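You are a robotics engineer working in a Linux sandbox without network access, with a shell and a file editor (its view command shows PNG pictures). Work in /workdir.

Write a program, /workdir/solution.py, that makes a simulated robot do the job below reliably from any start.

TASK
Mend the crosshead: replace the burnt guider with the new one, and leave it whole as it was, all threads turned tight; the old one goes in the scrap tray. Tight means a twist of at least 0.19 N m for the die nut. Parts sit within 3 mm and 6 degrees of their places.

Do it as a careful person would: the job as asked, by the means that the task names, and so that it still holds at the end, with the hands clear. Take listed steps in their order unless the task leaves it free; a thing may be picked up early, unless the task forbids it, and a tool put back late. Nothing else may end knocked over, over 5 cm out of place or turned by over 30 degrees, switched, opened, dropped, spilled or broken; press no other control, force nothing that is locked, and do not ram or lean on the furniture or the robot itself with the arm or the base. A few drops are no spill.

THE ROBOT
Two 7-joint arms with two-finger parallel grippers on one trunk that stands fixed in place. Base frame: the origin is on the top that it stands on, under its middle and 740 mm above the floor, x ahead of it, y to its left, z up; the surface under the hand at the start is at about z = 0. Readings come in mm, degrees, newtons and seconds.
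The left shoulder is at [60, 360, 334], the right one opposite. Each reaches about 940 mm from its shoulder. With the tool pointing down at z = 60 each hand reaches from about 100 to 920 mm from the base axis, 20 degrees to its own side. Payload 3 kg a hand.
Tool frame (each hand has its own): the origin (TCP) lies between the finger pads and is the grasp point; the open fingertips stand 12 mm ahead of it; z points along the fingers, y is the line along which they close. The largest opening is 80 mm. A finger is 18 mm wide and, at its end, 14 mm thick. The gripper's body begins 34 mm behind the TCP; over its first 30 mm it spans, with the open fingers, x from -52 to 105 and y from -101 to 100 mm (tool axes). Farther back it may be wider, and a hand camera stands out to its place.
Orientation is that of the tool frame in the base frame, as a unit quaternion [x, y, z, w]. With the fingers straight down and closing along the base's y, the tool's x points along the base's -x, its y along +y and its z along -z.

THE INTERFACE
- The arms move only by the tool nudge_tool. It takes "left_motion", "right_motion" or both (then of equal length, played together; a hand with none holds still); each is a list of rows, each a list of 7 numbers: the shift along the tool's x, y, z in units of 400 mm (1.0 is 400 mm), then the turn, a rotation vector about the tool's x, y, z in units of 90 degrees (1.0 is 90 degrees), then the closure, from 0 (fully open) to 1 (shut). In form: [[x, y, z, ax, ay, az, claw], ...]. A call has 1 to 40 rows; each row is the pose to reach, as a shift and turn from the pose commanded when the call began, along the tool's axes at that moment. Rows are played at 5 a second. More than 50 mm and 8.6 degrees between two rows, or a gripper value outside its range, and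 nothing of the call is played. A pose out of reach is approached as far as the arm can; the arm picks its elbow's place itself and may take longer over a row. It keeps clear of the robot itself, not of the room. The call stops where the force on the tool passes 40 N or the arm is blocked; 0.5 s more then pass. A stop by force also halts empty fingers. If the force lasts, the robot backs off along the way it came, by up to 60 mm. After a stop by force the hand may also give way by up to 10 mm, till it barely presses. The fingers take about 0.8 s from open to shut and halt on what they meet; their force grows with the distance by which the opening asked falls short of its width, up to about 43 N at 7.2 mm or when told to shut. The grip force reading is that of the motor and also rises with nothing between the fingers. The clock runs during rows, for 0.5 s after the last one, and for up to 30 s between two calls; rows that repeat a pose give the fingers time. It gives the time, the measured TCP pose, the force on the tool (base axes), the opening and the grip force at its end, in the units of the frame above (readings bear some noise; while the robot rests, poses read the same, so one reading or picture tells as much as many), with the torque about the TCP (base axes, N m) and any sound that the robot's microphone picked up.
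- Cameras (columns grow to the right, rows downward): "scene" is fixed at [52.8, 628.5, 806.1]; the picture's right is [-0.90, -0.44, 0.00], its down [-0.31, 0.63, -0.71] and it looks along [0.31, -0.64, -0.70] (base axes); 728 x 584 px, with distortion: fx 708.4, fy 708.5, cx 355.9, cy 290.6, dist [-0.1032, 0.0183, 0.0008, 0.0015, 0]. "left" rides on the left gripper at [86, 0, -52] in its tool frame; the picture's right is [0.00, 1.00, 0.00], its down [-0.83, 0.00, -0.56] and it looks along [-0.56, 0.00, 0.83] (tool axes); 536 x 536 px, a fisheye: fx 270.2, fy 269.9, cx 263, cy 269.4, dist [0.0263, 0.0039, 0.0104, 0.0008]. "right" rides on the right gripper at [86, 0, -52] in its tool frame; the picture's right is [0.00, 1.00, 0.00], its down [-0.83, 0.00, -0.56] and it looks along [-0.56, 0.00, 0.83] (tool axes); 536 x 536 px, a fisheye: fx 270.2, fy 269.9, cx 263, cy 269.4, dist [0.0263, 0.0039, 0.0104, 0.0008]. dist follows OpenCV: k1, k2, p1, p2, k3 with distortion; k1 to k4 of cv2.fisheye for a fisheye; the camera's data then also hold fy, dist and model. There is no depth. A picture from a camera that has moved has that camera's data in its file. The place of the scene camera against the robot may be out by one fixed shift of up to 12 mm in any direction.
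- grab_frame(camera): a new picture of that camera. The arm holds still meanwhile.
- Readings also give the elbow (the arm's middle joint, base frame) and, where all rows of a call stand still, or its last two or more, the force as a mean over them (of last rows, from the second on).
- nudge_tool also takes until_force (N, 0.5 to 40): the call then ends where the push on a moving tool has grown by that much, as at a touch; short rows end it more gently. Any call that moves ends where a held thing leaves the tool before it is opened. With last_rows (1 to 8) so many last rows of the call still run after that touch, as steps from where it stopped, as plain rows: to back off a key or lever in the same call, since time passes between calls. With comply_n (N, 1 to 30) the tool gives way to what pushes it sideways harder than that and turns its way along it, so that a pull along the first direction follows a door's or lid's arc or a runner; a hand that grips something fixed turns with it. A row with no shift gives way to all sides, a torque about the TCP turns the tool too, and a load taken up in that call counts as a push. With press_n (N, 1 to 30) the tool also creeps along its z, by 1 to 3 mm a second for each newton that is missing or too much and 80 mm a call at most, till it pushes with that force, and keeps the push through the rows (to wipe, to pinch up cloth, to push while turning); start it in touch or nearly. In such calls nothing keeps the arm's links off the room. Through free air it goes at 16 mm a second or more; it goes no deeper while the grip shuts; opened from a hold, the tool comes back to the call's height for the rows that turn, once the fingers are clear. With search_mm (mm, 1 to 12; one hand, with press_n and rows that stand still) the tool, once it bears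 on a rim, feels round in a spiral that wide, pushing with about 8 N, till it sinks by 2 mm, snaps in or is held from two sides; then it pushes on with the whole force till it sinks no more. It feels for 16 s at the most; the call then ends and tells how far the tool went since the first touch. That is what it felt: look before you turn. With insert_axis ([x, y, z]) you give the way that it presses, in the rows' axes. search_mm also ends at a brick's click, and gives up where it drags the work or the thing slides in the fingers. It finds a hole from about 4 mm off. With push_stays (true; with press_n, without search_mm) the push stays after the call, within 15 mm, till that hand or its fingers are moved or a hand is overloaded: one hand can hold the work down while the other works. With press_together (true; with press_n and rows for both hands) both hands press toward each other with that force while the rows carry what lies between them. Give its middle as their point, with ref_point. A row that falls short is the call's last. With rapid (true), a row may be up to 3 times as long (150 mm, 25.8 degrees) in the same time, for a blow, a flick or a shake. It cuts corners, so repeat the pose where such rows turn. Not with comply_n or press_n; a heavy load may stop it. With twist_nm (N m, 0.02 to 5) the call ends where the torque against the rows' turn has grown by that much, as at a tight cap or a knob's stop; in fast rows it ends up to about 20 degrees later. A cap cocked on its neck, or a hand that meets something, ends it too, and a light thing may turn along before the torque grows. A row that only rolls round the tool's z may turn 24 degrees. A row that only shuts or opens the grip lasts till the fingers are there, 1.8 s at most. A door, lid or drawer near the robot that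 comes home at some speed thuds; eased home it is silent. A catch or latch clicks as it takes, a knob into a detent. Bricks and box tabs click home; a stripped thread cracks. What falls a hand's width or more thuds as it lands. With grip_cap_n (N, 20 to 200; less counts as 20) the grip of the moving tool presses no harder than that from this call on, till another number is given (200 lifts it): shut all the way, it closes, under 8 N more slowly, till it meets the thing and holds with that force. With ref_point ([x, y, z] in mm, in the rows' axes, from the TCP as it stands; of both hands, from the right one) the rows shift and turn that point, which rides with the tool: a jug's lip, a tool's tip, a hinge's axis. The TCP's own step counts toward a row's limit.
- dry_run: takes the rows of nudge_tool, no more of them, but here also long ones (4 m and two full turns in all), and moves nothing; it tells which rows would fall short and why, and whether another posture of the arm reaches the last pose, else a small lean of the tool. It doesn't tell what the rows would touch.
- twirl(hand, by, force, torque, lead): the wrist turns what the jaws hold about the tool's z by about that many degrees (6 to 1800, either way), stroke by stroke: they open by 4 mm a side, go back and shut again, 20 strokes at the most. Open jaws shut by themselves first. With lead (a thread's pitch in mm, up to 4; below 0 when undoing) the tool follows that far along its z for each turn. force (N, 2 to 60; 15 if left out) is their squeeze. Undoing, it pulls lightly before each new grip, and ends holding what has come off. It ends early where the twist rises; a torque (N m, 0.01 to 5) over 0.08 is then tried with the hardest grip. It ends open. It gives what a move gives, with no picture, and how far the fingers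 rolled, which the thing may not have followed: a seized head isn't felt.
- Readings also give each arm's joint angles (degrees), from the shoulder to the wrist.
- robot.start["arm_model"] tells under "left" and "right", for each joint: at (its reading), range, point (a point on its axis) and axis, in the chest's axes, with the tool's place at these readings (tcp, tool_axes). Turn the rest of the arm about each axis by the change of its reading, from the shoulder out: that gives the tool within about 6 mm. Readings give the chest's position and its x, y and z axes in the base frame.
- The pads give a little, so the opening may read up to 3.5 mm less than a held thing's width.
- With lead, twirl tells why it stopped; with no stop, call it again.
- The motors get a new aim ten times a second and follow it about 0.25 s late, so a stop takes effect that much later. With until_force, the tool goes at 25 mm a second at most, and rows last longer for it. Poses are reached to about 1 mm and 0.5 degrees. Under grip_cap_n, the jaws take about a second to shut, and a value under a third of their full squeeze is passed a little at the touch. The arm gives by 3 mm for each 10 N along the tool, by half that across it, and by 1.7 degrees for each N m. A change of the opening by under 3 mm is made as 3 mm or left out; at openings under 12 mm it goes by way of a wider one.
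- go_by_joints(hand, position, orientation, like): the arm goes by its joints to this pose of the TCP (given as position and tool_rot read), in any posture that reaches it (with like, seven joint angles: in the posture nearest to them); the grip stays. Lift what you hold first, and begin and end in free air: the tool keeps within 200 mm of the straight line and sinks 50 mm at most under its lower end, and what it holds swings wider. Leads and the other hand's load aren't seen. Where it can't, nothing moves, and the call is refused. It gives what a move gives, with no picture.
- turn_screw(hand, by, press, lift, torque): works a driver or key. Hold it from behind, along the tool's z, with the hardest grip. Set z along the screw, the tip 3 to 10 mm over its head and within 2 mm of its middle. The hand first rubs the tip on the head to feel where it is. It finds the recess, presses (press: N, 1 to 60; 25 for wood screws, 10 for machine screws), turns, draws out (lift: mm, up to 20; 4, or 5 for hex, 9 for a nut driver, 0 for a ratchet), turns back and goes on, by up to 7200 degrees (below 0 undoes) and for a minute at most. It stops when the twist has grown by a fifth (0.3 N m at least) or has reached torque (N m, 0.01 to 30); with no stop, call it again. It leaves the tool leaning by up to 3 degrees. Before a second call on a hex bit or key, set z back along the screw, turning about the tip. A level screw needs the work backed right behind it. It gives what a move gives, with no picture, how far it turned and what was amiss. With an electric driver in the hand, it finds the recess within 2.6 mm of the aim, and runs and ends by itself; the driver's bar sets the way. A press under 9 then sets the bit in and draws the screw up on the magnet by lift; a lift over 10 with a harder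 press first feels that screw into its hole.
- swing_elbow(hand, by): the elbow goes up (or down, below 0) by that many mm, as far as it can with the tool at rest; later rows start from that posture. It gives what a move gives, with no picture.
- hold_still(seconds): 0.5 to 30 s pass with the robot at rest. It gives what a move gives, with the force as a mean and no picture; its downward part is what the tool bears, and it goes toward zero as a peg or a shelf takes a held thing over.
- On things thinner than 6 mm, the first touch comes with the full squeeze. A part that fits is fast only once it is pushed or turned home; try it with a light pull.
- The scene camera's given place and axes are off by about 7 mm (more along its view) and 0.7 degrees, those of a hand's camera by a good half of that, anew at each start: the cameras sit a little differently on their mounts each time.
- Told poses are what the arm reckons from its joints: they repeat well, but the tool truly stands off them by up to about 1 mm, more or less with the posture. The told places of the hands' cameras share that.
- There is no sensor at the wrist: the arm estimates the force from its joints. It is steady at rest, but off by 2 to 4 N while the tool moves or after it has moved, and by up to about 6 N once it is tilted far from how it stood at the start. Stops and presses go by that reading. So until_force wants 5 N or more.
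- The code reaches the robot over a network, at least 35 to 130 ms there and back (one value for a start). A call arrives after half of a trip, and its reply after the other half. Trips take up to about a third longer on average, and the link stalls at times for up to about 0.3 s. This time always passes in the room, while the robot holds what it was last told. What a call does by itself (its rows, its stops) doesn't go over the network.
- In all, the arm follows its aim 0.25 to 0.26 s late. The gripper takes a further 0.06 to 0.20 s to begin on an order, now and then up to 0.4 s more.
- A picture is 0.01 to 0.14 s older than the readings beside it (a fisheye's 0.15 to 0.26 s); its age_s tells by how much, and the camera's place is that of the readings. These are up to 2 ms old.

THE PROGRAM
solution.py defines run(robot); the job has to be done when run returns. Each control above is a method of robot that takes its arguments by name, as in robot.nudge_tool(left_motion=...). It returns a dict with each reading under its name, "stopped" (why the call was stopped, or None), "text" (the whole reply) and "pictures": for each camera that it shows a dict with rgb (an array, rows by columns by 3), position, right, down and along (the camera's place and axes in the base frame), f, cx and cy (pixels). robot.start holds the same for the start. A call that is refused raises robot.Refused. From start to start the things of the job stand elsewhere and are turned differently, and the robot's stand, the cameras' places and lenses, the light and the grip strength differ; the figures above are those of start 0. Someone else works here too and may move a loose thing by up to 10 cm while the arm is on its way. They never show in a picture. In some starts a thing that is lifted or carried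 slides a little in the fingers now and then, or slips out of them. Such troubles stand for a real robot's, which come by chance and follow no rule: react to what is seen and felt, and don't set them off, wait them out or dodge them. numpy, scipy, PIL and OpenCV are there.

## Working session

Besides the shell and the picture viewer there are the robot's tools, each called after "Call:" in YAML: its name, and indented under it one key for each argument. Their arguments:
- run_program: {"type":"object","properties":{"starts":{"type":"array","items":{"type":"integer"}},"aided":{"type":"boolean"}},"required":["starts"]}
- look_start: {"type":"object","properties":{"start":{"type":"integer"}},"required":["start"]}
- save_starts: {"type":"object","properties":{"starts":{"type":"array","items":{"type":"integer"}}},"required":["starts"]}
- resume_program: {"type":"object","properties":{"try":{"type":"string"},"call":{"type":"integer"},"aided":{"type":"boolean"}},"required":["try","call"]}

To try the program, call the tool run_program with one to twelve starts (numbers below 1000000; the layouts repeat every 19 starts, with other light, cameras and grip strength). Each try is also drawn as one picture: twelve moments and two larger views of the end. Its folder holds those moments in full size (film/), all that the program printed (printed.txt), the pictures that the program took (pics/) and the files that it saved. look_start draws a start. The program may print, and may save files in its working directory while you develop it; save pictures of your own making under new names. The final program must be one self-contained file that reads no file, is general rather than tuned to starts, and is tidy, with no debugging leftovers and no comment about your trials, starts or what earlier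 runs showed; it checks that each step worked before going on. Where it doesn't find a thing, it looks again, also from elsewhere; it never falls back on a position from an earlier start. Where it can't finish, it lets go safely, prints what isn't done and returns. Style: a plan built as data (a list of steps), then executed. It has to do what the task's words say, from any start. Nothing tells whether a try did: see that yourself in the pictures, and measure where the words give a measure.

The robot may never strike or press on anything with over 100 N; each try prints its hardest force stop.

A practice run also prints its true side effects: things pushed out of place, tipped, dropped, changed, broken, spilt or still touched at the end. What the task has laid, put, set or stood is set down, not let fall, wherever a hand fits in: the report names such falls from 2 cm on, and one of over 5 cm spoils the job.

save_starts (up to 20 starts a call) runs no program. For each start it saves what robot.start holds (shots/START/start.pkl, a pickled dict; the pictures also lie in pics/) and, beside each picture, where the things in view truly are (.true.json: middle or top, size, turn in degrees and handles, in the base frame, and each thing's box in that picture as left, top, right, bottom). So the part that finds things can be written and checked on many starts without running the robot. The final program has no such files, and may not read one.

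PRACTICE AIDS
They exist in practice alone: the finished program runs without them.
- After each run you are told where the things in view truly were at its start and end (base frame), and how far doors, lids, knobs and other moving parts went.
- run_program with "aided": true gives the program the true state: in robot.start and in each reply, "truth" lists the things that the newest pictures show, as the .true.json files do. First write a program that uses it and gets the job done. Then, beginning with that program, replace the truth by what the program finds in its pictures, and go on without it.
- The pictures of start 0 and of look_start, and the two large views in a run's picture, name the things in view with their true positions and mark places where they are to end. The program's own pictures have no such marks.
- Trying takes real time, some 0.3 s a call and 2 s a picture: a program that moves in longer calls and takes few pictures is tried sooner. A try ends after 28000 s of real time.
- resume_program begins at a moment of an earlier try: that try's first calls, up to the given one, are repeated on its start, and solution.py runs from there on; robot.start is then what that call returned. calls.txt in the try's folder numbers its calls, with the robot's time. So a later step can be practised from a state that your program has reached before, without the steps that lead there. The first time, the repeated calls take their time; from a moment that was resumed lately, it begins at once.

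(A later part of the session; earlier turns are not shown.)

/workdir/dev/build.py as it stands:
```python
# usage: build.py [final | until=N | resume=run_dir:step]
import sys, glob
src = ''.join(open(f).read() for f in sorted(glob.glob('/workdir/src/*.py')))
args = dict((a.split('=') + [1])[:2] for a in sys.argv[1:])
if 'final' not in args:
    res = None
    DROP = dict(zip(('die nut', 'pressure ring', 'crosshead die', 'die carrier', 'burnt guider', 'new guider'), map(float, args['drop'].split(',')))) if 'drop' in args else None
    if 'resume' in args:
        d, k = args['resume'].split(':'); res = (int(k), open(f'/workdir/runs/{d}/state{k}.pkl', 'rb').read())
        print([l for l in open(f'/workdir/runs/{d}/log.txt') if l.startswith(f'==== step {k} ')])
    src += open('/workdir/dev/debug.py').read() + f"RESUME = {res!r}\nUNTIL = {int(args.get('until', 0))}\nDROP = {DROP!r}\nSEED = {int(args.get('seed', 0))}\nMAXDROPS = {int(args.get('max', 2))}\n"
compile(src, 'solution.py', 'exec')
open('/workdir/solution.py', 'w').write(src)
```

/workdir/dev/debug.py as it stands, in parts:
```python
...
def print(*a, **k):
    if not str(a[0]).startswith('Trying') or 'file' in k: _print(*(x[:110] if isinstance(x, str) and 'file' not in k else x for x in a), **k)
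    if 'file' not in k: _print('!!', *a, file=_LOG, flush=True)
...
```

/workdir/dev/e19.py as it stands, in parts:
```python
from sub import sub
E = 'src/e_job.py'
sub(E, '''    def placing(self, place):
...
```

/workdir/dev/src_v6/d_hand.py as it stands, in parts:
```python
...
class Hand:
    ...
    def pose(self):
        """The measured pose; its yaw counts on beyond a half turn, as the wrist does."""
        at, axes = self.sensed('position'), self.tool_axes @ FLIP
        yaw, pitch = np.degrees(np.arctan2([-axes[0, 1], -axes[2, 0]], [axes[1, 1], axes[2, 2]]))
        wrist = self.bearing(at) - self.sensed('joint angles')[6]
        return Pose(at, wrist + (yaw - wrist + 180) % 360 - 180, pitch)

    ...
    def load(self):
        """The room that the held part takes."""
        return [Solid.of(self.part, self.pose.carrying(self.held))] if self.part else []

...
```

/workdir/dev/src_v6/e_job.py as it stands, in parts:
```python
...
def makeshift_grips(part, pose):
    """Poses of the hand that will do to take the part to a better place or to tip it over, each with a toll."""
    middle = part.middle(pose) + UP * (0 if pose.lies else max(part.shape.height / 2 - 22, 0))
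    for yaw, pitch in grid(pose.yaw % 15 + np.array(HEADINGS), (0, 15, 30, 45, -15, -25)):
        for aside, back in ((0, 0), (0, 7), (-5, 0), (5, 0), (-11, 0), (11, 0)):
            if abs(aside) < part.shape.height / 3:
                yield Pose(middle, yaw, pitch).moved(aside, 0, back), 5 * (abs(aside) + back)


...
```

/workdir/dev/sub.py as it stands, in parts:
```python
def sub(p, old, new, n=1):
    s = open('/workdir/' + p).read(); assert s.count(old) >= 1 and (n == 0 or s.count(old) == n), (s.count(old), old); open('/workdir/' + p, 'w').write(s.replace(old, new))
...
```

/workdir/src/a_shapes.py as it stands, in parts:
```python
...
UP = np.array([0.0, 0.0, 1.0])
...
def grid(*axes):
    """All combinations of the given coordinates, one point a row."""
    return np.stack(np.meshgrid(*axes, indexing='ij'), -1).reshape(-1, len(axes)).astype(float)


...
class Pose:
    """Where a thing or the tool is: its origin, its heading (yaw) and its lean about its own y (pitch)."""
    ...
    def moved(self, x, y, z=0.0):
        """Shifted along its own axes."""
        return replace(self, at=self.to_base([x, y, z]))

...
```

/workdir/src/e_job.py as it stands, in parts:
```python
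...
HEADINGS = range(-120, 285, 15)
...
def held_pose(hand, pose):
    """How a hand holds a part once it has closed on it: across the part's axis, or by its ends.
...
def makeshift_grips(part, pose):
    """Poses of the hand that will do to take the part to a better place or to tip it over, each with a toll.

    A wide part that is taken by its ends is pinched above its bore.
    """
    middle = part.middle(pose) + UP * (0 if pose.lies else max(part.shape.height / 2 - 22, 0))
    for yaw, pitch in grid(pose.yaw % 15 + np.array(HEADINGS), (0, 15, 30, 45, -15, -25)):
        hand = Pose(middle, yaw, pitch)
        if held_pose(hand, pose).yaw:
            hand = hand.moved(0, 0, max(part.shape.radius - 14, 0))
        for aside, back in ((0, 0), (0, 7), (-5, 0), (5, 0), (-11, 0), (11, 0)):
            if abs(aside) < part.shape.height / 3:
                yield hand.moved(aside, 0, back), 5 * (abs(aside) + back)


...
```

```bash
cd /workdir/dev; python - <<'EOF'
from sub import sub
E = 'src/e_job.py'
sub(E, '''    """Poses of the hand that will do to take the part to a better place or to tip it over, each with a toll.

    A wide part that is taken by its ends is pinched above its bore.
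    """
    middle = part.middle(pose) + UP * (0 if pose.lies else max(part.shape.height / 2 - 22, 0))
    for yaw, pitch in grid(pose.yaw % 15 + np.array(HEADINGS), (0, 15, 30, 45, -15, -25)):
        hand = Pose(middle, yaw, pitch)
        if held_pose(hand, pose).yaw:
            hand = hand.moved(0, 0, max(part.shape.radius - 14, 0))
        for aside, back in ((0, 0), (0, 7), (-5, 0), (5, 0), (-11, 0), (11, 0)):
            if abs(aside) < part.shape.height / 3:
                yield hand.moved(aside, 0, back), 5 * (abs(aside) + back)
''', '''    """Poses of the hand that will do to take the part to a better place or to tip it over, each with a toll."""
    middle = part.middle(pose) + UP * (0 if pose.lies else max(part.shape.height / 2 - 22, 0))
    for yaw, pitch in grid(pose.yaw % 15 + np.array(HEADINGS), (0, 15, 30, 45, -15, -25)):
        for aside, back in ((0, 0), (0, 7), (-5, 0), (5, 0), (-11, 0), (11, 0)):
            if abs(aside) < part.shape.height / 3:
                yield Pose(middle, yaw, pitch).moved(aside, 0, back), 5 * (abs(aside) + back)
''')
EOF
cd ..; ls shots/0/pics; python -c "
import json
d=json.load(open('shots/0/pics/000_scene.true.json'))
for t in (d if isinstance(d,list) else d.get('things',d)): print(t)
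" | cut -c1-400; cat src/b_vision.py
```

```text
000_left.json
000_left.png
000_left.true.json
000_right.json
000_right.png
000_right.true.json
000_scene.json
000_scene.png
000_scene.true.json
{'name': 'new guider', 'centre': [219.0, 127.0, 25.0], 'size': [18.0, 18.0, 50.0], 'yaw': 142.0, 'tilt': 0, 'foot_top_z': [0.0, 50.0], 'box': [406, 428, 422, 455]}
{'name': 'crosshead die', 'centre': [305.0, 150.0, 130.0], 'size': [26.0, 26.0, 34.0], 'yaw': -90.0, 'tilt': 0, 'foot_top_z': [113.0, 147.0], 'box': [338, 368, 352, 378]}
{'name': 'pressure ring', 'centre': [305.0, 150.0, 139.0], 'size': [38.0, 38.0, 11.0], 'yaw': -90.0, 'tilt': 0, 'foot_top_z': [133.0, 144.0], 'box': [335, 365, 355, 375]}
{'name': 'die nut', 'centre': [305.0, 150.0, 115.0], 'size': [52.0, 52.0, 72.0], 'yaw': -90.0, 'tilt': 0, 'foot_top_z': [79.0, 151.0], 'box': [323, 353, 367, 422]}
{'name': 'scrap', 'top': [362.0, -37.0, 4.0], 'size': [114.0, 94.0], 'yaw': 131.0}
{'name': 'leaflet', 'centre': [614.0, 115.0, 133.0], 'size': [420.0, 193.0, 265.0], 'yaw': -91.0, 'tilt': 0, 'foot_top_z': [0.0, 265.0], 'box': [29, 177, 300, 483]}
{'name': 'scrap tray', 'centre': [362.0, -37.0, 18.0], 'size': [120.0, 100.0, 35.0], 'yaw': 131.0, 'tilt': 0, 'foot_top_z': [0.0, 35.0], 'box': [328, 285, 412, 364]}


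# -------------------------------------------------------------------------------------------- pictures

class View:
    """A picture of a hand camera, with the hand's pose, its opening and the correction of the camera's mount.

    A hand's pose has x pointing away from the camera and z up along the gripper, against the fingers.
    """

    def __init__(self, picture, hand, opening, mount):
        self.data, self.hand, self.opening = picture, hand, opening
        self.image = cv2.GaussianBlur(picture['rgb'].astype(np.float32), (0, 0), 0.7)
        red, green, blue = np.log(self.image + 12).transpose(2, 0, 1)
        self.tones = cv2.merge([0.3 * np.sqrt(self.image.mean(2) + 8), 2 * (red - green), 2 * (blue - green)])
        self.size = np.array(self.image.shape[1::-1])
        self.remount(mount)
        self.colours = self.sort_colours()

    def remount(self, mount):
        """Shift (mount[:3]) and turn (mount[3:]) the camera from its told place, along its own axes."""
        told = np.array([self.data['right'], self.data['down'], self.data['along']], float)
        self.eye = np.array(self.data['position'], float) + mount[:3] @ told
        self.axes = Rotation.from_rotvec(mount[3:], degrees=True).as_matrix() @ told

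    def bend(self, angle):
        return angle * np.polyval([*self.data['dist'][3::-1], 1], angle ** 2)

    def project(self, points):
        seen = (points - self.eye) @ self.axes.T
        off = np.hypot(seen[..., 0], seen[..., 1]) + 1e-9
        scale = self.bend(np.arctan2(off, seen[..., 2])) / off
        return seen[..., :2] * scale[..., None] * [self.data['f'], self.data['fy']] + [self.data['cx'], self.data['cy']]

    def on_level(self, pixels, z):
        """Where the pixels' rays meet the level z; very far off for rays that do not point down."""
        flat = (np.asarray(pixels, float) - [self.data['cx'], self.data['cy']]) / [self.data['f'], self.data['fy']]
        bent = np.linalg.norm(flat, axis=-1, keepdims=True) + 1e-9
        table = np.linspace(0, 1.5, 300)
        angle = np.interp(bent, self.bend(table), table)
        rays = np.concatenate([flat / bent * np.sin(angle), np.cos(angle)], -1) @ self.axes
        return self.eye + rays * (self.eye[2] - z) / np.maximum(-rays[..., 2:], 1e-3)

    def blind(self, points):
        """Which points are out of the picture, or behind the palm or the fingers."""
        pixels = self.project(points)
        out = (pixels < 4).any(-1) | (pixels > self.size - 5).any(-1)
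        out |= np.linalg.norm(pixels - self.size / 2, axis=-1) > 0.56 * self.size[0]
        eye, own = self.hand.to_own(self.eye), self.hand.to_own(points)
        for x in (-30, -11, 0, 11):
            beyond = own[..., 0] > x
            share = (x - eye[0]) / np.where(beyond, own[..., 0] - eye[0], 1)
            side, height = (eye[i] + share * (own[..., i] - eye[i]) for i in (1, 2))
            out |= beyond & (height > 35)
            if x > -30:
                inner = self.opening / 2 - 1.5
                out |= beyond & (height > -14) & (abs(side) > inner) & (abs(side) < inner + 23 + 0.35 * height)
        return out

    def sort_colours(self):
        """Masks of the colours that matter, all judged against the green mat of this picture."""
        logs = np.log(self.image + 8)
        red, green, blue = logs.transpose(2, 0, 1)
        greenish = (green > red + 0.2) & (green > blue + 0.03) & (green < blue + 0.55) & (green > 3.3)
        greenish[int(0.8 * self.size[1]):] = False
        logs = logs - np.median(logs[greenish] if greenish.sum() > 500 else logs.reshape(-1, 3), axis=0)
        light, redder, bluer = logs.mean(2), logs[..., 0] - logs[..., 1], logs[..., 2] - logs[..., 1]
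        foreign = np.hypot(np.hypot(redder / 0.24, bluer / 0.2), np.maximum(abs(light + 0.1) - 0.5, 0) / 0.25)
        return {'mat': foreign < 1,
                'blue': (bluer > 0.35) & (bluer - redder > 0.45),
                'red': (redder > 1.05) & (bluer > -0.1),
                'white': (light > 0.55) & (redder > 0.25) & (redder < 0.95) & (bluer > -0.1) & (bluer < 0.5),
                'brass': bluer < -0.28}

    def read(self, layer, points):
        """A mask's values where the points appear."""
        pixels = np.clip(np.round(self.project(points)).astype(int), 0, self.size - 1)
        return layer[pixels[..., 1], pixels[..., 0]]

    def edge_maps(self, count):
        """For so many directions, how clearly an edge across that direction lies within two pixels, from 0 to 1."""
        across, down = (cv2.Sobel(self.tones, cv2.CV_32F, *order, scale=0.19) for order in ((1, 0), (0, 1)))
        slopes = cv2.merge([np.linalg.norm(across * np.cos(angle) + down * np.sin(angle), axis=2).astype(np.float32)
                            for angle in np.arange(count) * np.pi / count])
        clear = np.minimum(slopes / 0.25, 1) ** 2 * (slopes / (slopes.max(2, keepdims=True) + 1e-6)) ** 4
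        return cv2.dilate(clear, np.ones((3, 3), np.uint8))

    def edges_near(self, points, tangents, reach):
        """For each model edge point: the normal in the picture, the edge found along it, and its contrast."""
        pixels = self.project(points)
        along = self.project(points + 0.1 * tangents) - pixels
        along /= np.linalg.norm(along, axis=1)[:, None] + 1e-12
        normals = along[:, ::-1] * [-1, 1]
        offsets = np.arange(-reach - 1, reach + 1.01, 0.25)
        profile = 0
        for aside in (-1.2, 0, 1.2):
            at = (pixels + aside * along)[:, None] + offsets[:, None] * normals[:, None]
            profile = profile + cv2.remap(self.tones, at.astype(np.float32), None, cv2.INTER_CUBIC) / 3
        slope = np.linalg.norm(profile[:, 6:] - profile[:, :-6], axis=2)
        contrast = slope[:, 1:-1]
        offsets = offsets[4:-4]
        peak = (slope[:, 1:-1] >= slope[:, :-2]) & (slope[:, 1:-1] >= slope[:, 2:])
        best = np.argmax(peak * np.sqrt(contrast) * np.exp(-0.5 * (offsets / reach) ** 2), axis=1)
        rows = np.arange(len(best))
        return normals, pixels + offsets[best, None] * normals, (contrast * peak)[rows, best]


@dataclass
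class Fit:
    """The outcome of fitting a shape: the numbers found, the pose that they give, and how well it matches."""
    values: np.ndarray
    pose: Pose
    match: float


def fit_shape(views, shape, place, spread, hidden=None, reaches=(6, 4, 2.5, 1.5), start=None, mount=None):
    """Move a shape till its edges lie on those of the pictures.

    place(values) gives the shape's pose, spread tells how far from zero each value is expected, and
    hidden(view, points) which points other things cover. With a mount, the last six values correct it.
    """
    spread = np.array(spread, float)
    values = np.zeros(len(spread)) if start is None else np.array(start, float)

    def pose_for(values):
        for view in views if mount is not None else ():
            view.remount(mount + values[-6:])
        return place(values)

    def misses(values):
        pose = pose_for(values)
        return np.concatenate([((view.project(pose.to_base(points)) - pixels) * normals).sum(1)
                               for view, points, normals, pixels, _ in found])

    for reach in reaches:
        pose, found = pose_for(values), []
        for view in views:
            points, tangents = shape.edges(pose.to_own(view.eye))
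            placed = pose.to_base(points)
            shown = ~(view.blind(placed) | (hidden(view, placed) if hidden else False))
            if shown.any():
                edges = view.edges_near(placed[shown], tangents[shown] @ pose.axes.T, reach)
                found.append((view, points[shown], *edges))
        if sum(len(entry[1]) for entry in found) < 12:
            return Fit(values, pose, 0.0)
        trust = np.minimum(np.concatenate([entry[4] for entry in found]) / 0.25, 1)
        miss = misses(values)
        slopes = np.stack([(misses(values + 0.01 * unit) - miss) / 0.01 for unit in np.eye(len(values))], 1)
        step = np.zeros(len(values))
        for _ in range(6):
            weight = trust ** 2 / (1 + ((miss + slopes @ step) / (0.3 * reach)) ** 2)
            weighted = slopes.T * weight
            step = -np.linalg.solve(weighted @ slopes + np.diag(spread ** -2), weighted @ miss + values / spread ** 2)
        values = values + step
    match = np.mean(trust * np.exp(-0.5 * (misses(values) / 0.8) ** 2))
    return Fit(values, pose_for(values), float(match))


def find_patch(views, colour, level, size, around=(350, 0), extent=(400, 520), hole=0, edge_only=False):
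    """The level rectangle that best shows this colour within and none of it around: its pose and a score up to 1.

    With edge_only it is the strip along the near side (-x) of something larger, with mat before and beside it.
    """
    cell = 3.0
    xs, ys = (centre + np.arange(-half, half + cell, cell) for centre, half in zip(around, extent))
    points = grid(xs, ys, [level]).reshape(len(xs), len(ys), 3)
    inside, outside, count = (np.zeros(points.shape[:2], np.float32) for _ in range(3))
    for view in views:
        seen = ~view.blind(points)
        count += seen
        inside += seen * view.read(view.colours[colour], points)
        outside += seen * (view.read(view.colours['mat'], points) if edge_only else
                           ~view.read(view.colours[colour], points))
    inside, outside = inside / np.maximum(count, 1), outside / np.maximum(count, 1)
    radius = int((np.hypot(*size) / 2 + 30) / cell)
    near = grid(*[np.arange(-radius, radius + 1) * cell] * 2, [0]).reshape(2 * radius + 1, -1, 3)
    best = (-1, None)
    for yaw in np.arange(-90, 90, 2 if edge_only else 4):
        own = near @ turn('z', yaw)
        beyond = np.maximum(abs(own[..., 0]) - size[0] / 2, abs(own[..., 1]) - size[1] / 2)
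        within = (beyond < 0) & (np.hypot(own[..., 0], own[..., 1]) >= hole)
        rim = (beyond > 0) & (beyond < 15)
        if edge_only:
            rim = (beyond > 0) & (beyond < 25) & (own[..., 0] < size[0] / 2)
        score = 1
        for layer, zone in ((inside, within), (outside, rim)):
            kernel = zone.astype(np.float32) / zone.sum()
            score = score * cv2.filter2D(layer, -1, kernel, borderType=cv2.BORDER_CONSTANT)
        if score.max() > best[0]:
            i, j = np.unravel_index(score.argmax(), score.shape)
            best = (float(score.max()), Pose(np.array([xs[i], ys[j], 0.0]), float(yaw)))
    return best[1], best[0]
```

View /workdir/start0/pics/000_scene.png

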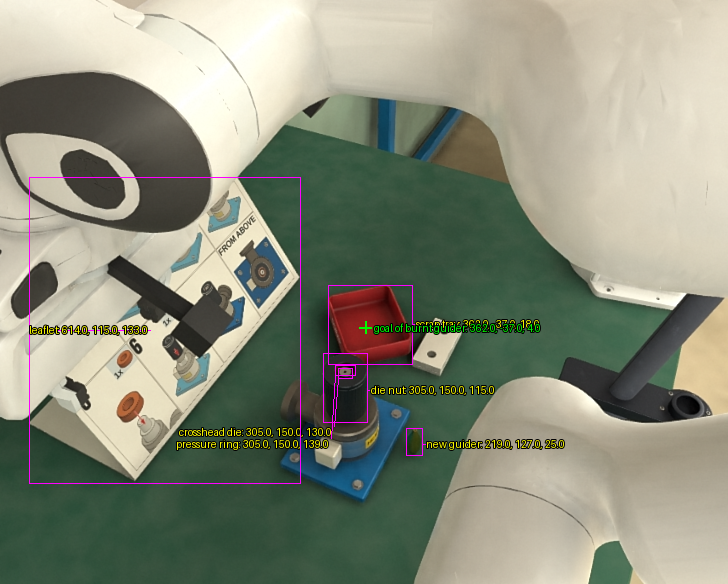

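```bash
cd /workdir; python dev/build.py final; awk 'length > 120' solution.py | head; python -m pyflakes solution.py 2>&1 | head; wc -l solution.py; cp solution.py dev/final_b.py
```

```text
python3.13: No module named pyflakes
1649 solution.py
```

Call:
run_program:
  starts: [760,761,762,763,764,765,766,767,768,769,770,771]

```text
start 760: the program ran to its end; ended at 525 s after 315 calls; force stops 1, the hardest at 40 N; side effects: none; picture: runs/050_start760/film.png
truly, at the start (base frame, mm): new guider middle [219.0, 127.0, 25.0], turned 142.0 degrees; crosshead die middle [305.0, 150.0, 130.0], turned -90.0 degrees; pressure ring middle [305.0, 150.0, 139.0], turned -90.0 degrees; die nut middle [305.0, 150.0, 115.0], turned -90.0 degrees; scrap top [362.0, -37.0, 4.0], turned 131.0 degrees; leaflet middle [614.0, 115.0, 133.0], turned -91.0 degrees; scrap tray middle [362.0, -37.0, 18.0], turned 131.0 degrees
truly, at the end (base frame, mm): new guider middle [305.0, 150.0, 99.0], turned -113.0 degrees; crosshead die middle [306.0, 149.0, 130.0], turned -87.0 degrees; pressure ring middle [306.0, 149.0, 139.0], turned -90.0 degrees; die nut middle [305.0, 150.0, 115.0], turned 119.0 degrees; burnt guider middle [363.0, -36.0, 29.0], turned -118.0 degrees; scrap top [362.0, -37.0, 4.0], turned 131.0 degrees; scrap tray middle [362.0, -37.0, 18.0], turned 131.0 degrees; leaflet middle [614.0, 115.0, 133.0], turned -91.0 degrees
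Trying again: the die nut has slipped from the fingers.
The crosshead is mended.

start 761: the program ran to its end; ended at 492 s after 293 calls; force stops 0; side effects: none; picture: runs/050_start761/film.png
truly, at the start (base frame, mm): new guider middle [302.0, 85.0, 9.0], turned -82.0 degrees; crosshead die middle [205.0, 150.0, 130.0], turned -90.0 degrees; pressure ring middle [205.0, 150.0, 139.0], turned -90.0 degrees; die nut middle [205.0, 150.0, 115.0], turned -90.0 degrees; scrap top [284.0, -112.0, 4.0], turned -93.0 degrees; leaflet middle [459.0, 51.0, 133.0], turned -88.0 degrees
truly, at the end (base frame, mm): new guider middle [205.0, 150.0, 99.0], turned 123.0 degrees; crosshead die middle [206.0, 149.0, 130.0], turned -89.0 degrees; pressure ring middle [206.0, 149.0, 139.0], turned -90.0 degrees; die nut middle [205.0, 150.0, 115.0], turned -100.0 degrees; burnt guider middle [284.0, -113.0, 29.0], turned -60.0 degrees; scrap top [284.0, -112.0, 4.0], turned -93.0 degrees; leaflet middle [459.0, 51.0, 133.0], turned -88.0 degrees; scrap tray middle [284.0, -112.0, 18.0], turned -93.0 degrees
The crosshead is mended.

start 762: the program ran to its end; ended at 483 s after 288 calls; force stops 1, the hardest at 40 N; side effects: none; picture: runs/050_start762/film.png
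truly, at the start (base frame, mm): new guider middle [260.0, 37.0, 25.0], turned -115.0 degrees; crosshead die middle [255.0, 150.0, 130.0], turned -90.0 degrees; pressure ring middle [255.0, 150.0, 139.0], turned -90.0 degrees; die nut middle [255.0, 150.0, 115.0], turned -90.0 degrees; scrap top [328.0, -117.0, 4.0], turned -89.0 degrees; leaflet middle [535.0, 230.0, 133.0], turned -97.0 degrees; scrap tray middle [328.0, -117.0, 18.0], turned -89.0 degrees
truly, at the end (base frame, mm): new guider middle [255.0, 150.0, 99.0], turned -101.0 degrees; crosshead die middle [256.0, 149.0, 130.0], turned -90.0 degrees; pressure ring middle [256.0, 149.0, 139.0], turned 166.0 degrees; die nut middle [255.0, 150.0, 115.0], turned 14.0 degrees; burnt guider middle [328.0, -118.0, 29.0], turned -105.0 degrees; scrap top [328.0, -117.0, 4.0], turned -89.0 degrees; leaflet middle [535.0, 230.0, 133.0], turned -97.0 degrees; scrap tray middle [328.0, -117.0, 18.0], turned -89.0 degrees
The crosshead is mended.

start 763: the program ran to its end; ended at 482 s after 293 calls; force stops 1, the hardest at 40 N; side effects: none; picture: runs/050_start763/film.png
truly, at the start (base frame, mm): new guider middle [155.0, -38.0, 25.0], turned 104.0 degrees; crosshead die middle [255.0, 50.0, 130.0], turned -90.0 degrees; pressure ring middle [255.0, 50.0, 139.0], turned -90.0 degrees; die nut middle [255.0, 50.0, 115.0], turned -90.0 degrees; scrap top [311.0, -203.0, 4.0], turned 82.0 degrees; leaflet middle [552.0, 125.0, 133.0], turned -83.0 degrees
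truly, at the end (base frame, mm): crosshead die middle [255.0, 49.0, 130.0], turned 137.0 degrees; pressure ring middle [255.0, 49.0, 139.0], turned -90.0 degrees; die nut middle [255.0, 50.0, 115.0], turned -101.0 degrees; burnt guider middle [310.0, -202.0, 29.0], turned -119.0 degrees; scrap top [311.0, -203.0, 4.0], turned 82.0 degrees; leaflet middle [552.0, 125.0, 133.0], turned -83.0 degrees; scrap tray middle [311.0, -203.0, 18.0], turned 82.0 degrees
The crosshead is mended.

start 764: the program ran to its end; ended at 542 s after 320 calls; force stops 0; side effects: none; picture: runs/050_start764/film.png
truly, at the start (base frame, mm): new guider middle [329.0, -267.0, 25.0], turned -64.0 degrees; crosshead die middle [305.0, 0.0, 130.0], turned -90.0 degrees; pressure ring middle [305.0, 0.0, 139.0], turned -90.0 degrees; die nut middle [305.0, 0.0, 115.0], turned -90.0 degrees; scrap top [369.0, -164.0, 4.0], turned -172.0 degrees; leaflet middle [584.0, -3.0, 133.0], turned -86.0 degrees
truly, at the end (base frame, mm): new guider middle [305.0, 0.0, 99.0], turned 117.0 degrees; crosshead die middle [306.0, -1.0, 130.0], turned 159.0 degrees; pressure ring middle [306.0, -1.0, 139.0], turned -90.0 degrees; die nut middle [305.0, 0.0, 115.0], turned -95.0 degrees; burnt guider middle [367.0, -165.0, 29.0], turned -119.0 degrees; scrap top [369.0, -164.0, 4.0], turned -172.0 degrees; scrap tray middle [369.0, -164.0, 18.0], turned -172.0 degrees; leaflet middle [584.0, -3.0, 133.0], turned -86.0 degrees
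Trying again: the crosshead die has slipped from the fingers.
The crosshead is mended.

start 765: the program ran to its end; ended at 1886 s after 570 calls; force stops 0; side effects: none; picture: runs/050_start765/film.png
truly, at the start (base frame, mm): new guider middle [301.0, 36.0, 25.0], turned -127.0 degrees; crosshead die middle [305.0, 150.0, 130.0], turned -90.0 degrees; pressure ring middle [305.0, 150.0, 139.0], turned -90.0 degrees; die nut middle [305.0, 150.0, 115.0], turned -90.0 degrees; scrap top [364.0, -88.0, 4.0], turned -112.0 degrees; leaflet middle [509.0, 241.0, 133.0], turned -81.0 degrees
truly, at the end (base frame, mm): new guider middle [305.0, 150.0, 99.0], turned -126.0 degrees; die carrier middle [305.0, 149.0, 103.0], turned -90.0 degrees; crosshead die middle [552.0, -9.0, 17.0], turned -109.0 degrees; pressure ring middle [160.0, -40.0, 6.0], turned -75.0 degrees; die nut middle [160.0, 66.0, 36.0], turned -86.0 degrees; burnt guider middle [365.0, -88.0, 29.0], turned -75.0 degrees; scrap top [364.0, -88.0, 4.0], turned -112.0 degrees; leaflet middle [504.0, 249.0, 133.0], turned -81.0 degrees; scrap tray middle [364.0, -88.0, 18.0], turned -112.0 degrees
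Trying again: the crosshead die has slipped from the fingers.
Trying again: the crosshead die has slipped from the fingers.
Trying again: the crosshead die is not where it was.
Trying again: the crosshead die cannot be gripped where it seems to be.
Trying again: the crosshead die cannot be gripped where it seems to be.
Trying again: the crosshead die cannot be gripped where it seems to be.
Trying again: the crosshead die cannot be gripped where it seems to be.
Trying again: the crosshead die cannot be gripped where it seems to be.
Trying again: the crosshead die cannot be gripped where it seems to be.
Trying again: the crosshead die cannot be gripped where it seems to be.
Trying again: the crosshead die cannot be gripped where it seems to be.
Trying again: the crosshead die cannot be gripped where it seems to be.
Trying again: the crosshead die cannot be gripped where it seems to be.
Trying again: the crosshead die cannot be gripped where it seems to be.
Trying again: the crosshead die cannot be gripped where it seems to be.
Trying again: the crosshead die cannot be gripped where it seems to be.
Trying again: the crosshead die cannot be gripped where it seems to be.
Trying again: the crosshead die cannot be gripped where it seems to be.
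Trying again: the crosshead die cannot be gripped where it seems to be.
Trying again: the crosshead die cannot be gripped where it seems to be.
Trying again: the crosshead die cannot be gripped where it seems to be.
Trying again: the crosshead die cannot be gripped where it seems to be.
Trying again: the crosshead die cannot be gripped where it seems to be.
Trying again: the crosshead die cannot be gripped where it seems to be.
Trying again: the crosshead die cannot be gripped where it seems to be.
Stopped: the crosshead die cannot be gripped where it seems to be. Not done: fit the die; fit the pressure ring; put on the die nut; tighten the die nut; withdraw.

start 766: the program ran to its end; ended at 468 s after 290 calls; force stops 0; side effects: none; picture: runs/050_start766/film.png
truly, at the start (base frame, mm): new guider middle [270.0, -140.0, 25.0], turned 21.0 degrees; crosshead die middle [255.0, 100.0, 130.0], turned -90.0 degrees; pressure ring middle [255.0, 100.0, 139.0], turned -90.0 degrees; die nut middle [255.0, 100.0, 115.0], turned -90.0 degrees; scrap top [358.0, -43.0, 4.0], turned -158.0 degrees; leaflet middle [591.0, 107.0, 133.0], turned -87.0 degrees
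truly, at the end (base frame, mm): new guider middle [255.0, 100.0, 99.0], turned 96.0 degrees; crosshead die middle [255.0, 99.0, 130.0], turned -89.0 degrees; pressure ring middle [256.0, 99.0, 139.0], turned -75.0 degrees; die nut middle [255.0, 100.0, 115.0], turned -107.0 degrees; burnt guider middle [358.0, -44.0, 29.0], turned -104.0 degrees; scrap top [358.0, -43.0, 4.0], turned -158.0 degrees; scrap tray middle [358.0, -43.0, 18.0], turned -158.0 degrees; leaflet middle [591.0, 107.0, 133.0], turned -87.0 degrees
The crosshead is mended.

start 767: the program ran to its end; ended at 652 s after 398 calls; force stops 3, the hardest at 40 N; side effects: none; picture: runs/050_start767/film.png
truly, at the start (base frame, mm): new guider middle [193.0, 61.0, 25.0], turned 117.0 degrees; crosshead die middle [205.0, 150.0, 130.0], turned -90.0 degrees; pressure ring middle [205.0, 150.0, 139.0], turned -90.0 degrees; die nut middle [205.0, 150.0, 115.0], turned -90.0 degrees; scrap top [300.0, -116.0, 4.0], turned -59.0 degrees; leaflet middle [415.0, 261.0, 133.0], turned -73.0 degrees; scrap tray middle [300.0, -116.0, 18.0], turned -59.0 degrees
truly, at the end (base frame, mm): new guider middle [205.0, 150.0, 99.0], turned 132.0 degrees; crosshead die middle [206.0, 150.0, 130.0], turned -104.0 degrees; pressure ring middle [206.0, 150.0, 139.0], turned -90.0 degrees; die nut middle [205.0, 150.0, 115.0], turned -83.0 degrees; burnt guider middle [300.0, -118.0, 29.0], turned -150.0 degrees; scrap top [300.0, -116.0, 4.0], turned -59.0 degrees; leaflet middle [415.0, 261.0, 133.0], turned -73.0 degrees; scrap tray middle [300.0, -116.0, 18.0], turned -59.0 degrees
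Trying again: the hand met something on its way down to the die carrier.
Trying again: the hand met something on its way down to the die carrier.
Trying again: the hand met something on its way down to the crosshead die.
Trying again: the hand met something on its way down to the crosshead die.
Trying again: the hand met something on its way down to the crosshead die.
Trying again: the hand met something on its way down to the crosshead die.
Trying again: the hand met something on its way down to the crosshead die.
Trying again: the hand met something on its way down to the crosshead die.
Trying again: the hand met something on its way down to the crosshead die.
Trying again: the hand met something on its way down to the crosshead die.
Trying again: the hand met something on its way down to the crosshead die.
Trying again: the die nut is not where it was.
The crosshead is mended.

start 768: the program ran to its end; ended at 479 s after 293 calls; force stops 1, the hardest at 40 N; side effects: none; picture: runs/050_start768/film.png
truly, at the start (base frame, mm): new guider middle [358.0, -66.0, 25.0], turned -134.0 degrees; crosshead die middle [305.0, 50.0, 130.0], turned -90.0 degrees; pressure ring middle [305.0, 50.0, 139.0], turned -90.0 degrees; die nut middle [305.0, 50.0, 115.0], turned -90.0 degrees; scrap top [349.0, -205.0, 4.0], turned -89.0 degrees; leaflet middle [620.0, 38.0, 133.0], turned -78.0 degrees
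truly, at the end (base frame, mm): new guider middle [305.0, 49.0, 99.0], turned -119.0 degrees; crosshead die middle [306.0, 49.0, 130.0], turned -88.0 degrees; pressure ring middle [306.0, 49.0, 139.0], turned -89.0 degrees; die nut middle [305.0, 50.0, 115.0], turned -100.0 degrees; burnt guider middle [348.0, -206.0, 29.0], turned -165.0 degrees; scrap top [349.0, -205.0, 4.0], turned -89.0 degrees; leaflet middle [620.0, 38.0, 133.0], turned -78.0 degrees; scrap tray middle [349.0, -205.0, 18.0], turned -89.0 degrees
The crosshead is mended.

start 769: the program ran to its end; ended at 476 s after 301 calls; force stops 0; side effects: none; picture: runs/050_start769/film.png
truly, at the start (base frame, mm): new guider middle [343.0, 72.0, 25.0], turned -161.0 degrees; crosshead die middle [255.0, 200.0, 130.0], turned -90.0 degrees; pressure ring middle [255.0, 200.0, 139.0], turned -90.0 degrees; die nut middle [255.0, 200.0, 115.0], turned -90.0 degrees; scrap top [89.0, 122.0, 4.0], turned 12.0 degrees; leaflet middle [545.0, 186.0, 133.0], turned -107.0 degrees
truly, at the end (base frame, mm): new guider middle [255.0, 200.0, 99.0], turned -161.0 degrees; crosshead die middle [256.0, 199.0, 130.0], turned 106.0 degrees; pressure ring middle [256.0, 199.0, 139.0], turned -90.0 degrees; die nut middle [255.0, 200.0, 115.0], turned -94.0 degrees; burnt guider middle [90.0, 122.0, 29.0], turned -120.0 degrees; scrap top [89.0, 122.0, 4.0], turned 12.0 degrees; scrap tray middle [89.0, 122.0, 18.0], turned 12.0 degrees; leaflet middle [545.0, 186.0, 133.0], turned -107.0 degrees
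The crosshead is mended.

start 770: the program ran to its end; ended at 527 s after 311 calls; force stops 0; side effects: none; picture: runs/050_start770/film.png
truly, at the start (base frame, mm): new guider middle [454.0, 121.0, 25.0], turned 0.0 degrees; crosshead die middle [305.0, 150.0, 130.0], turned -90.0 degrees; pressure ring middle [305.0, 150.0, 139.0], turned -90.0 degrees; die nut middle [305.0, 150.0, 115.0], turned -90.0 degrees; scrap top [415.0, -111.0, 4.0], turned 102.0 degrees; leaflet middle [626.0, 34.0, 133.0], turned -95.0 degrees; scrap tray middle [415.0, -111.0, 18.0], turned 102.0 degrees
truly, at the end (base frame, mm): new guider middle [305.0, 150.0, 99.0], turned -15.0 degrees; crosshead die middle [306.0, 149.0, 130.0], turned -88.0 degrees; pressure ring middle [306.0, 149.0, 139.0], turned -75.0 degrees; die nut middle [305.0, 150.0, 115.0], turned -103.0 degrees; burnt guider middle [415.0, -113.0, 29.0], turned -150.0 degrees; scrap top [415.0, -111.0, 4.0], turned 102.0 degrees; leaflet middle [626.0, 34.0, 133.0], turned -95.0 degrees; scrap tray middle [415.0, -111.0, 18.0], turned 102.0 degrees
Trying again: the die carrier is not where it was.
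The crosshead is mended.

start 771: the program ran to its end; ended at 607 s after 376 calls; force stops 0; side effects: none; picture: runs/050_start771/film.png
truly, at the start (base frame, mm): new guider middle [359.0, -12.0, 9.0], turned 1.0 degrees; crosshead die middle [305.0, 100.0, 130.0], turned -90.0 degrees; pressure ring middle [305.0, 100.0, 139.0], turned -90.0 degrees; die nut middle [305.0, 100.0, 115.0], turned -90.0 degrees; scrap top [172.0, -68.0, 4.0], turned -86.0 degrees; leaflet middle [629.0, 15.0, 133.0], turned -94.0 degrees
truly, at the end (base frame, mm): new guider middle [305.0, 100.0, 99.0], turned 41.0 degrees; crosshead die middle [305.0, 99.0, 130.0], turned -86.0 degrees; pressure ring middle [305.0, 99.0, 139.0], turned -90.0 degrees; die nut middle [305.0, 100.0, 115.0], turned -102.0 degrees; burnt guider middle [175.0, -68.0, 13.0], turned -150.0 degrees; scrap top [172.0, -68.0, 4.0], turned -86.0 degrees; scrap tray middle [172.0, -68.0, 18.0], turned -86.0 degrees; leaflet middle [629.0, 15.0, 133.0], turned -94.0 degrees
Trying again: the die carrier has slipped from the fingers.
Trying again: the burnt guider has slipped from the fingers.
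Trying again: the die carrier has slipped from the fingers.
The crosshead is mended.
```

View /workdir/runs/050_start765/film.png

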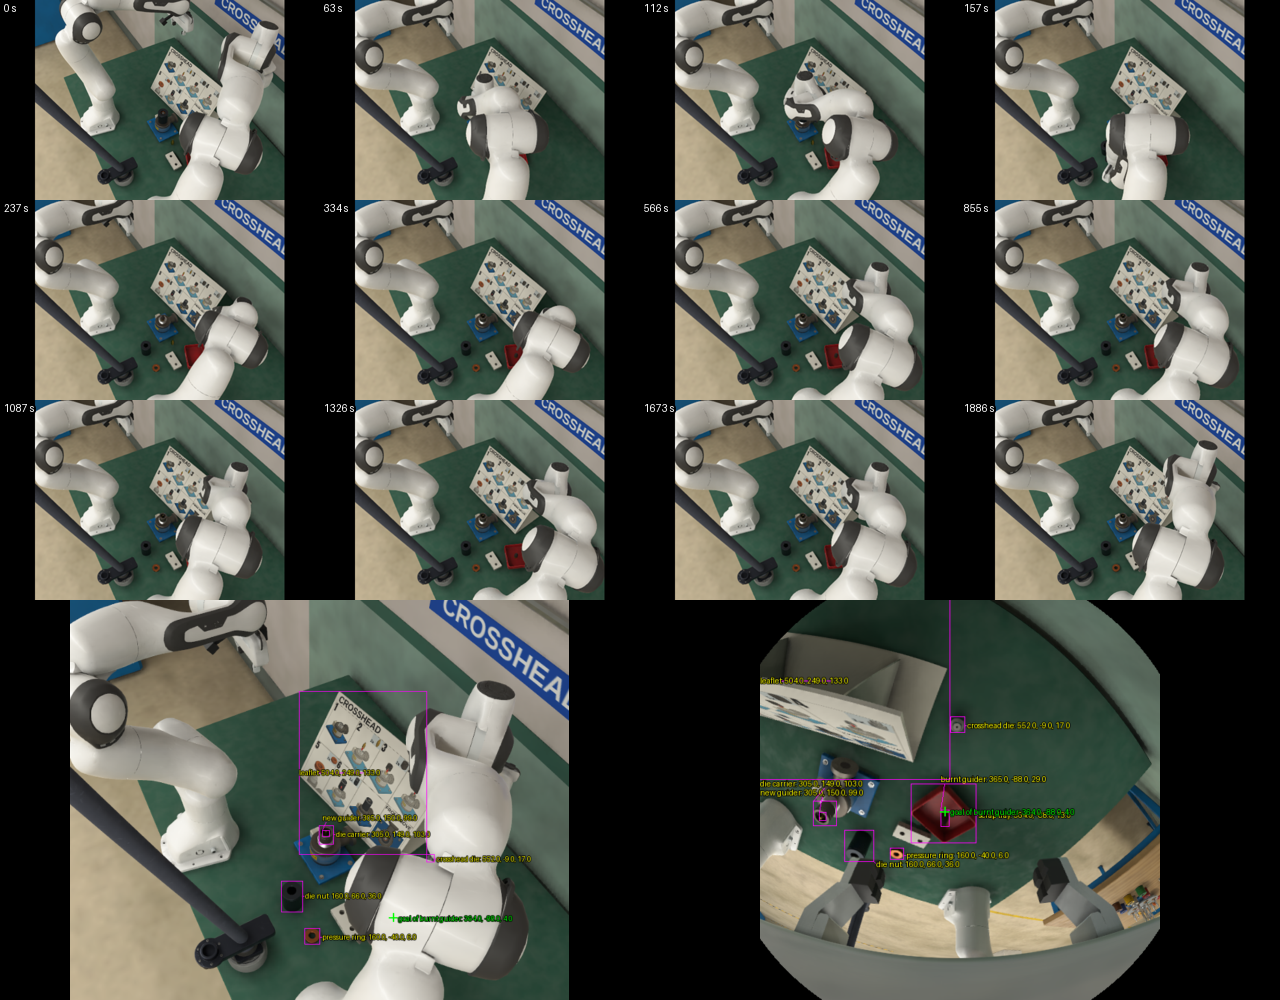

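View /workdir/runs/050_start767/film.png

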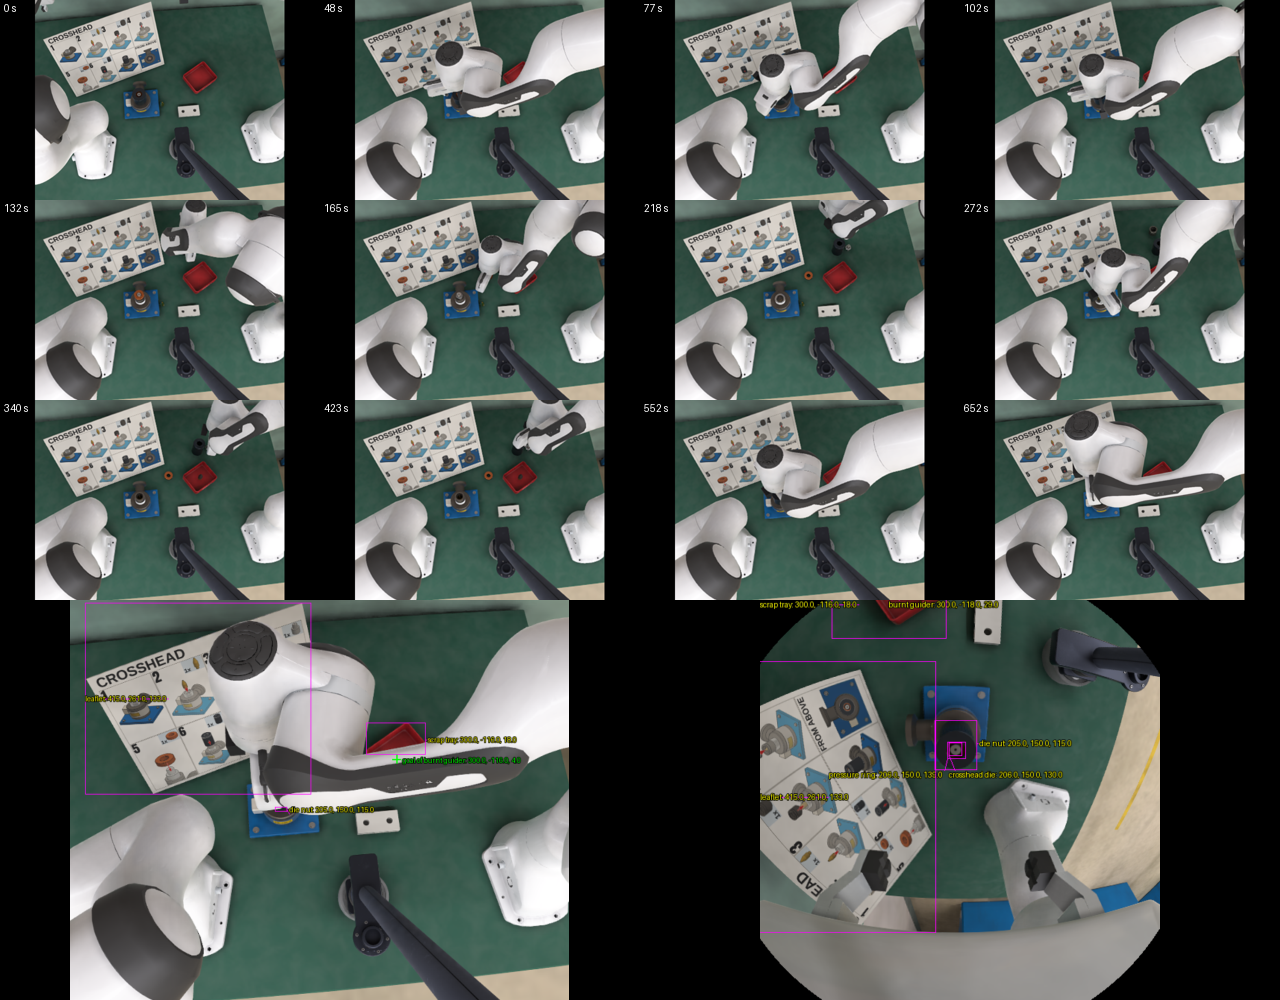

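```bash
cd /workdir; ls runs/050_start765 runs/050_start765/film; ls runs/050_start765/pics | grep png | tr '\n' ' '; echo; ls runs/050_start767/pics | grep png | tr '\n' ' '; cat dev/off.py | head -60; cat dev/mont.py
```

```text
runs/050_start765:
calls.txt
film
film.png
pics
printed.txt
solution.py

runs/050_start765/film:
00_0s.png
01_63s.png
02_112s.png
03_157s.png
04_237s.png
05_334s.png
06_566s.png
07_855s.png
08_1087s.png
09_1326s.png
10_1673s.png
11_1886s.png
000_left.png 000_right.png 000_scene.png 003_right.png 006_right.png 010_right.png 013_right.png 016_right.png 020_right.png 066_right.png 080_right.png 090_right.png 104_right.png 118_right.png 122_right.png 125_right.png 128_right.png 133_right.png 142_right.png 153_right.png 162_right.png 170_right.png 174_right.png 183_right.png 191_right.png 196_right.png 205_right.png 214_right.png 218_right.png 229_right.png 232_right.png 236_right.png 239_right.png 244_right.png 249_right.png 252_right.png 256_right.png 259_right.png 265_right.png 268_right.png 271_right.png 275_right.png 279_right.png 285_right.png 288_right.png 291_right.png 294_right.png 300_right.png 303_right.png 306_right.png 309_right.png 315_right.png 318_right.png 321_right.png 324_right.png 330_right.png 333_right.png 336_right.png 339_right.png 343_right.png 349_right.png 352_right.png 357_right.png 360_right.png 364_right.png 369_right.png 373_right.png 376_right.png 379_right.png 384_right.png 390_right.png 393_right.png 396_right.png 401_right.png 407_right.png 410_right.png 413_right.png 416_right.png 422_right.png 425_right.png 428_right.png 431_right.png 437_right.png 440_right.png 443_right.png 446_right.png 449_right.png 455_right.png 458_right.png 461_right.png 464_right.png 469_right.png 473_right.png 476_right.png 479_right.png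 484_right.png 487_right.png 490_right.png 493_right.png 497_right.png 502_right.png 507_right.png 510_right.png 513_right.png 519_right.png 522_right.png 525_right.png 528_right.png 531_right.png 537_right.png 540_right.png 545_right.png 548_right.png 551_right.png 557_right.png 560_right.png 563_right.png 566_right.png 571_right.png 577_right.png 580_right.png 583_right.png 588_right.png 591_right.png 596_right.png 600_right.png 603_right.png 606_right.png 609_right.png 614_right.png 617_right.png 622_right.png 625_right.png 
000_left.png 000_right.png 000_scene.png 003_right.png 006_right.png 010_right.png 013_right.png 017_right.png 021_right.png 067_right.png 081_right.png 090_right.png 102_right.png 111_right.png 123_right.png 133_right.png 143_right.png 152_right.png 160_right.png 164_right.png 173_right.png 184_right.png 189_right.png 197_right.png 206_right.png 215_right.png 224_right.png 228_right.png 237_right.png 246_right.png 254_right.png 263_right.png 271_right.png 280_right.png 288_right.png 296_right.png 305_right.png 313_right.png 324_right.png 328_right.png 337_right.png 345_right.png 349_right.png 355_right.png 358_right.png 361_right.png 364_right.png 369_right.png 377_right.png 387_right.png 390_right.png 440_right.png import sys, pickle, time, glob, os
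src = ''.join(open(f).read() for f in sorted(glob.glob('/workdir/src/*.py')))
open('/workdir/dev/built.py', 'w').write(src)
sys.path.insert(0, '/workdir/dev')
from built import *
np.set_printoptions(suppress=True, linewidth=200, precision=2)
def hand_pose(rep, h='right'):
    M = Rotation.from_quat(rep[h + '_tool_rot']).as_matrix() @ np.diag([-1., 1, -1])
    return Pose(np.array(rep[h + '_position']), np.degrees(np.arctan2(-M[0, 1], M[1, 1])), np.degrees(np.arctan2(-M[2, 0], M[2, 2])))
def views_of(s, mount=np.zeros(6)):
    out, T = pickle.load(open(f'/workdir/data/{s}.pkl', 'rb'))
    return [View(p, hand_pose(r), r['right_grip_width'], mount) for _, p, r in out], T
def paint(v):
    m = v.data['rgb'].copy() // 2
    for k, c in (('mat', (0, 70, 0)), ('blue', (0, 0, 255)), ('red', (255, 0, 0)), ('white', (255, 255, 255)), ('brass', (255, 255, 0))): m[v.colours[k]] = c
    px = grid(np.arange(536), np.arange(536))[:, ::-1].reshape(536, 536, 2)
    b = v.blind(v.on_level(px, 0)); m[b] = m[b] // 2 + np.uint8([80, 0, 80])
    return m[:, :, ::-1]
NAMES = {p.name: p for p in (NUT, RING, DIE, CARRIER, BURNT, NEW)}
def load_view(run, n):
    d = pickle.load(open(f'/workdir/runs/{run}/view{n:02d}.pkl', 'rb')); s = d['state']
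    U = lambda p: p and Pose(*p); b = Bench()
    b.head, b.tray, b.holder, b.leaflet = (U(s[k]) for k in ('head', 'tray', 'holder', 'leaflet'))
    b.fitted = [NAMES.get(n, CARRIER) for n in s['fitted']]; b.loose = {NAMES.get(n, CARRIER): U(p) for n, p in s['loose'].items()}; b.nut_tight = s['tight']
    v = View(d['pic'], Pose(*d['hand']), d['opening'], d['mount'])
    v.load = [Solid.of(NAMES[s['part']], v.hand.carrying(U(s['held'])))] if s['part'] else []
    v.part, v.held = NAMES.get(s['part']), U(s['held'])
    return v, b, d['truth']
def draw(v, shape, pose, im=None, c=(0,255,255)):
    im = v.data['rgb'][:, :, ::-1].copy() if im is None else im
    k = im.shape[0] / 536
    P, _ = shape.edges(pose.to_own(v.eye)); P = pose.to_base(P); P = P[~v.blind(P)]
    for u in v.project(P): cv2.circle(im, tuple(np.round(((u + .5) * k - .5) * 4).astype(int)), 3, c, -1, cv2.LINE_AA, 2)
    return im
import sys, cv2, numpy as np, glob
# usage: mont.py out cols scale [crop x0,y0,x1,y1] files...
out, cols, sc = sys.argv[1], int(sys.argv[2]), float(sys.argv[3])
fs = sys.argv[4:]; crop=None
if ',' in fs[0]: crop=[int(v) for v in fs[0].split(',')]; fs=fs[1:]
ims=[]
for f in fs:
    m=cv2.imread(f)
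    if crop: m=m[crop[1]:crop[3],crop[0]:crop[2]]
    m=cv2.resize(m,None,fx=sc,fy=sc,interpolation=cv2.INTER_CUBIC if sc>1 else cv2.INTER_AREA)
    cv2.putText(m,f.split('/')[-1][:-4],(3,14),0,0.5,(0,255,255),1); ims.append(m)
H=max(m.shape[0] for m in ims); W=max(m.shape[1] for m in ims)
ims=[cv2.copyMakeBorder(m,0,H-m.shape[0],0,W-m.shape[1],0) for m in ims]
while len(ims)%cols: ims.append(ims[0]*0)
cv2.imwrite('/workdir/pics/'+out+'.png',np.vstack([np.hstack(ims[i:i+cols]) for i in range(0,len(ims),cols)]))
```

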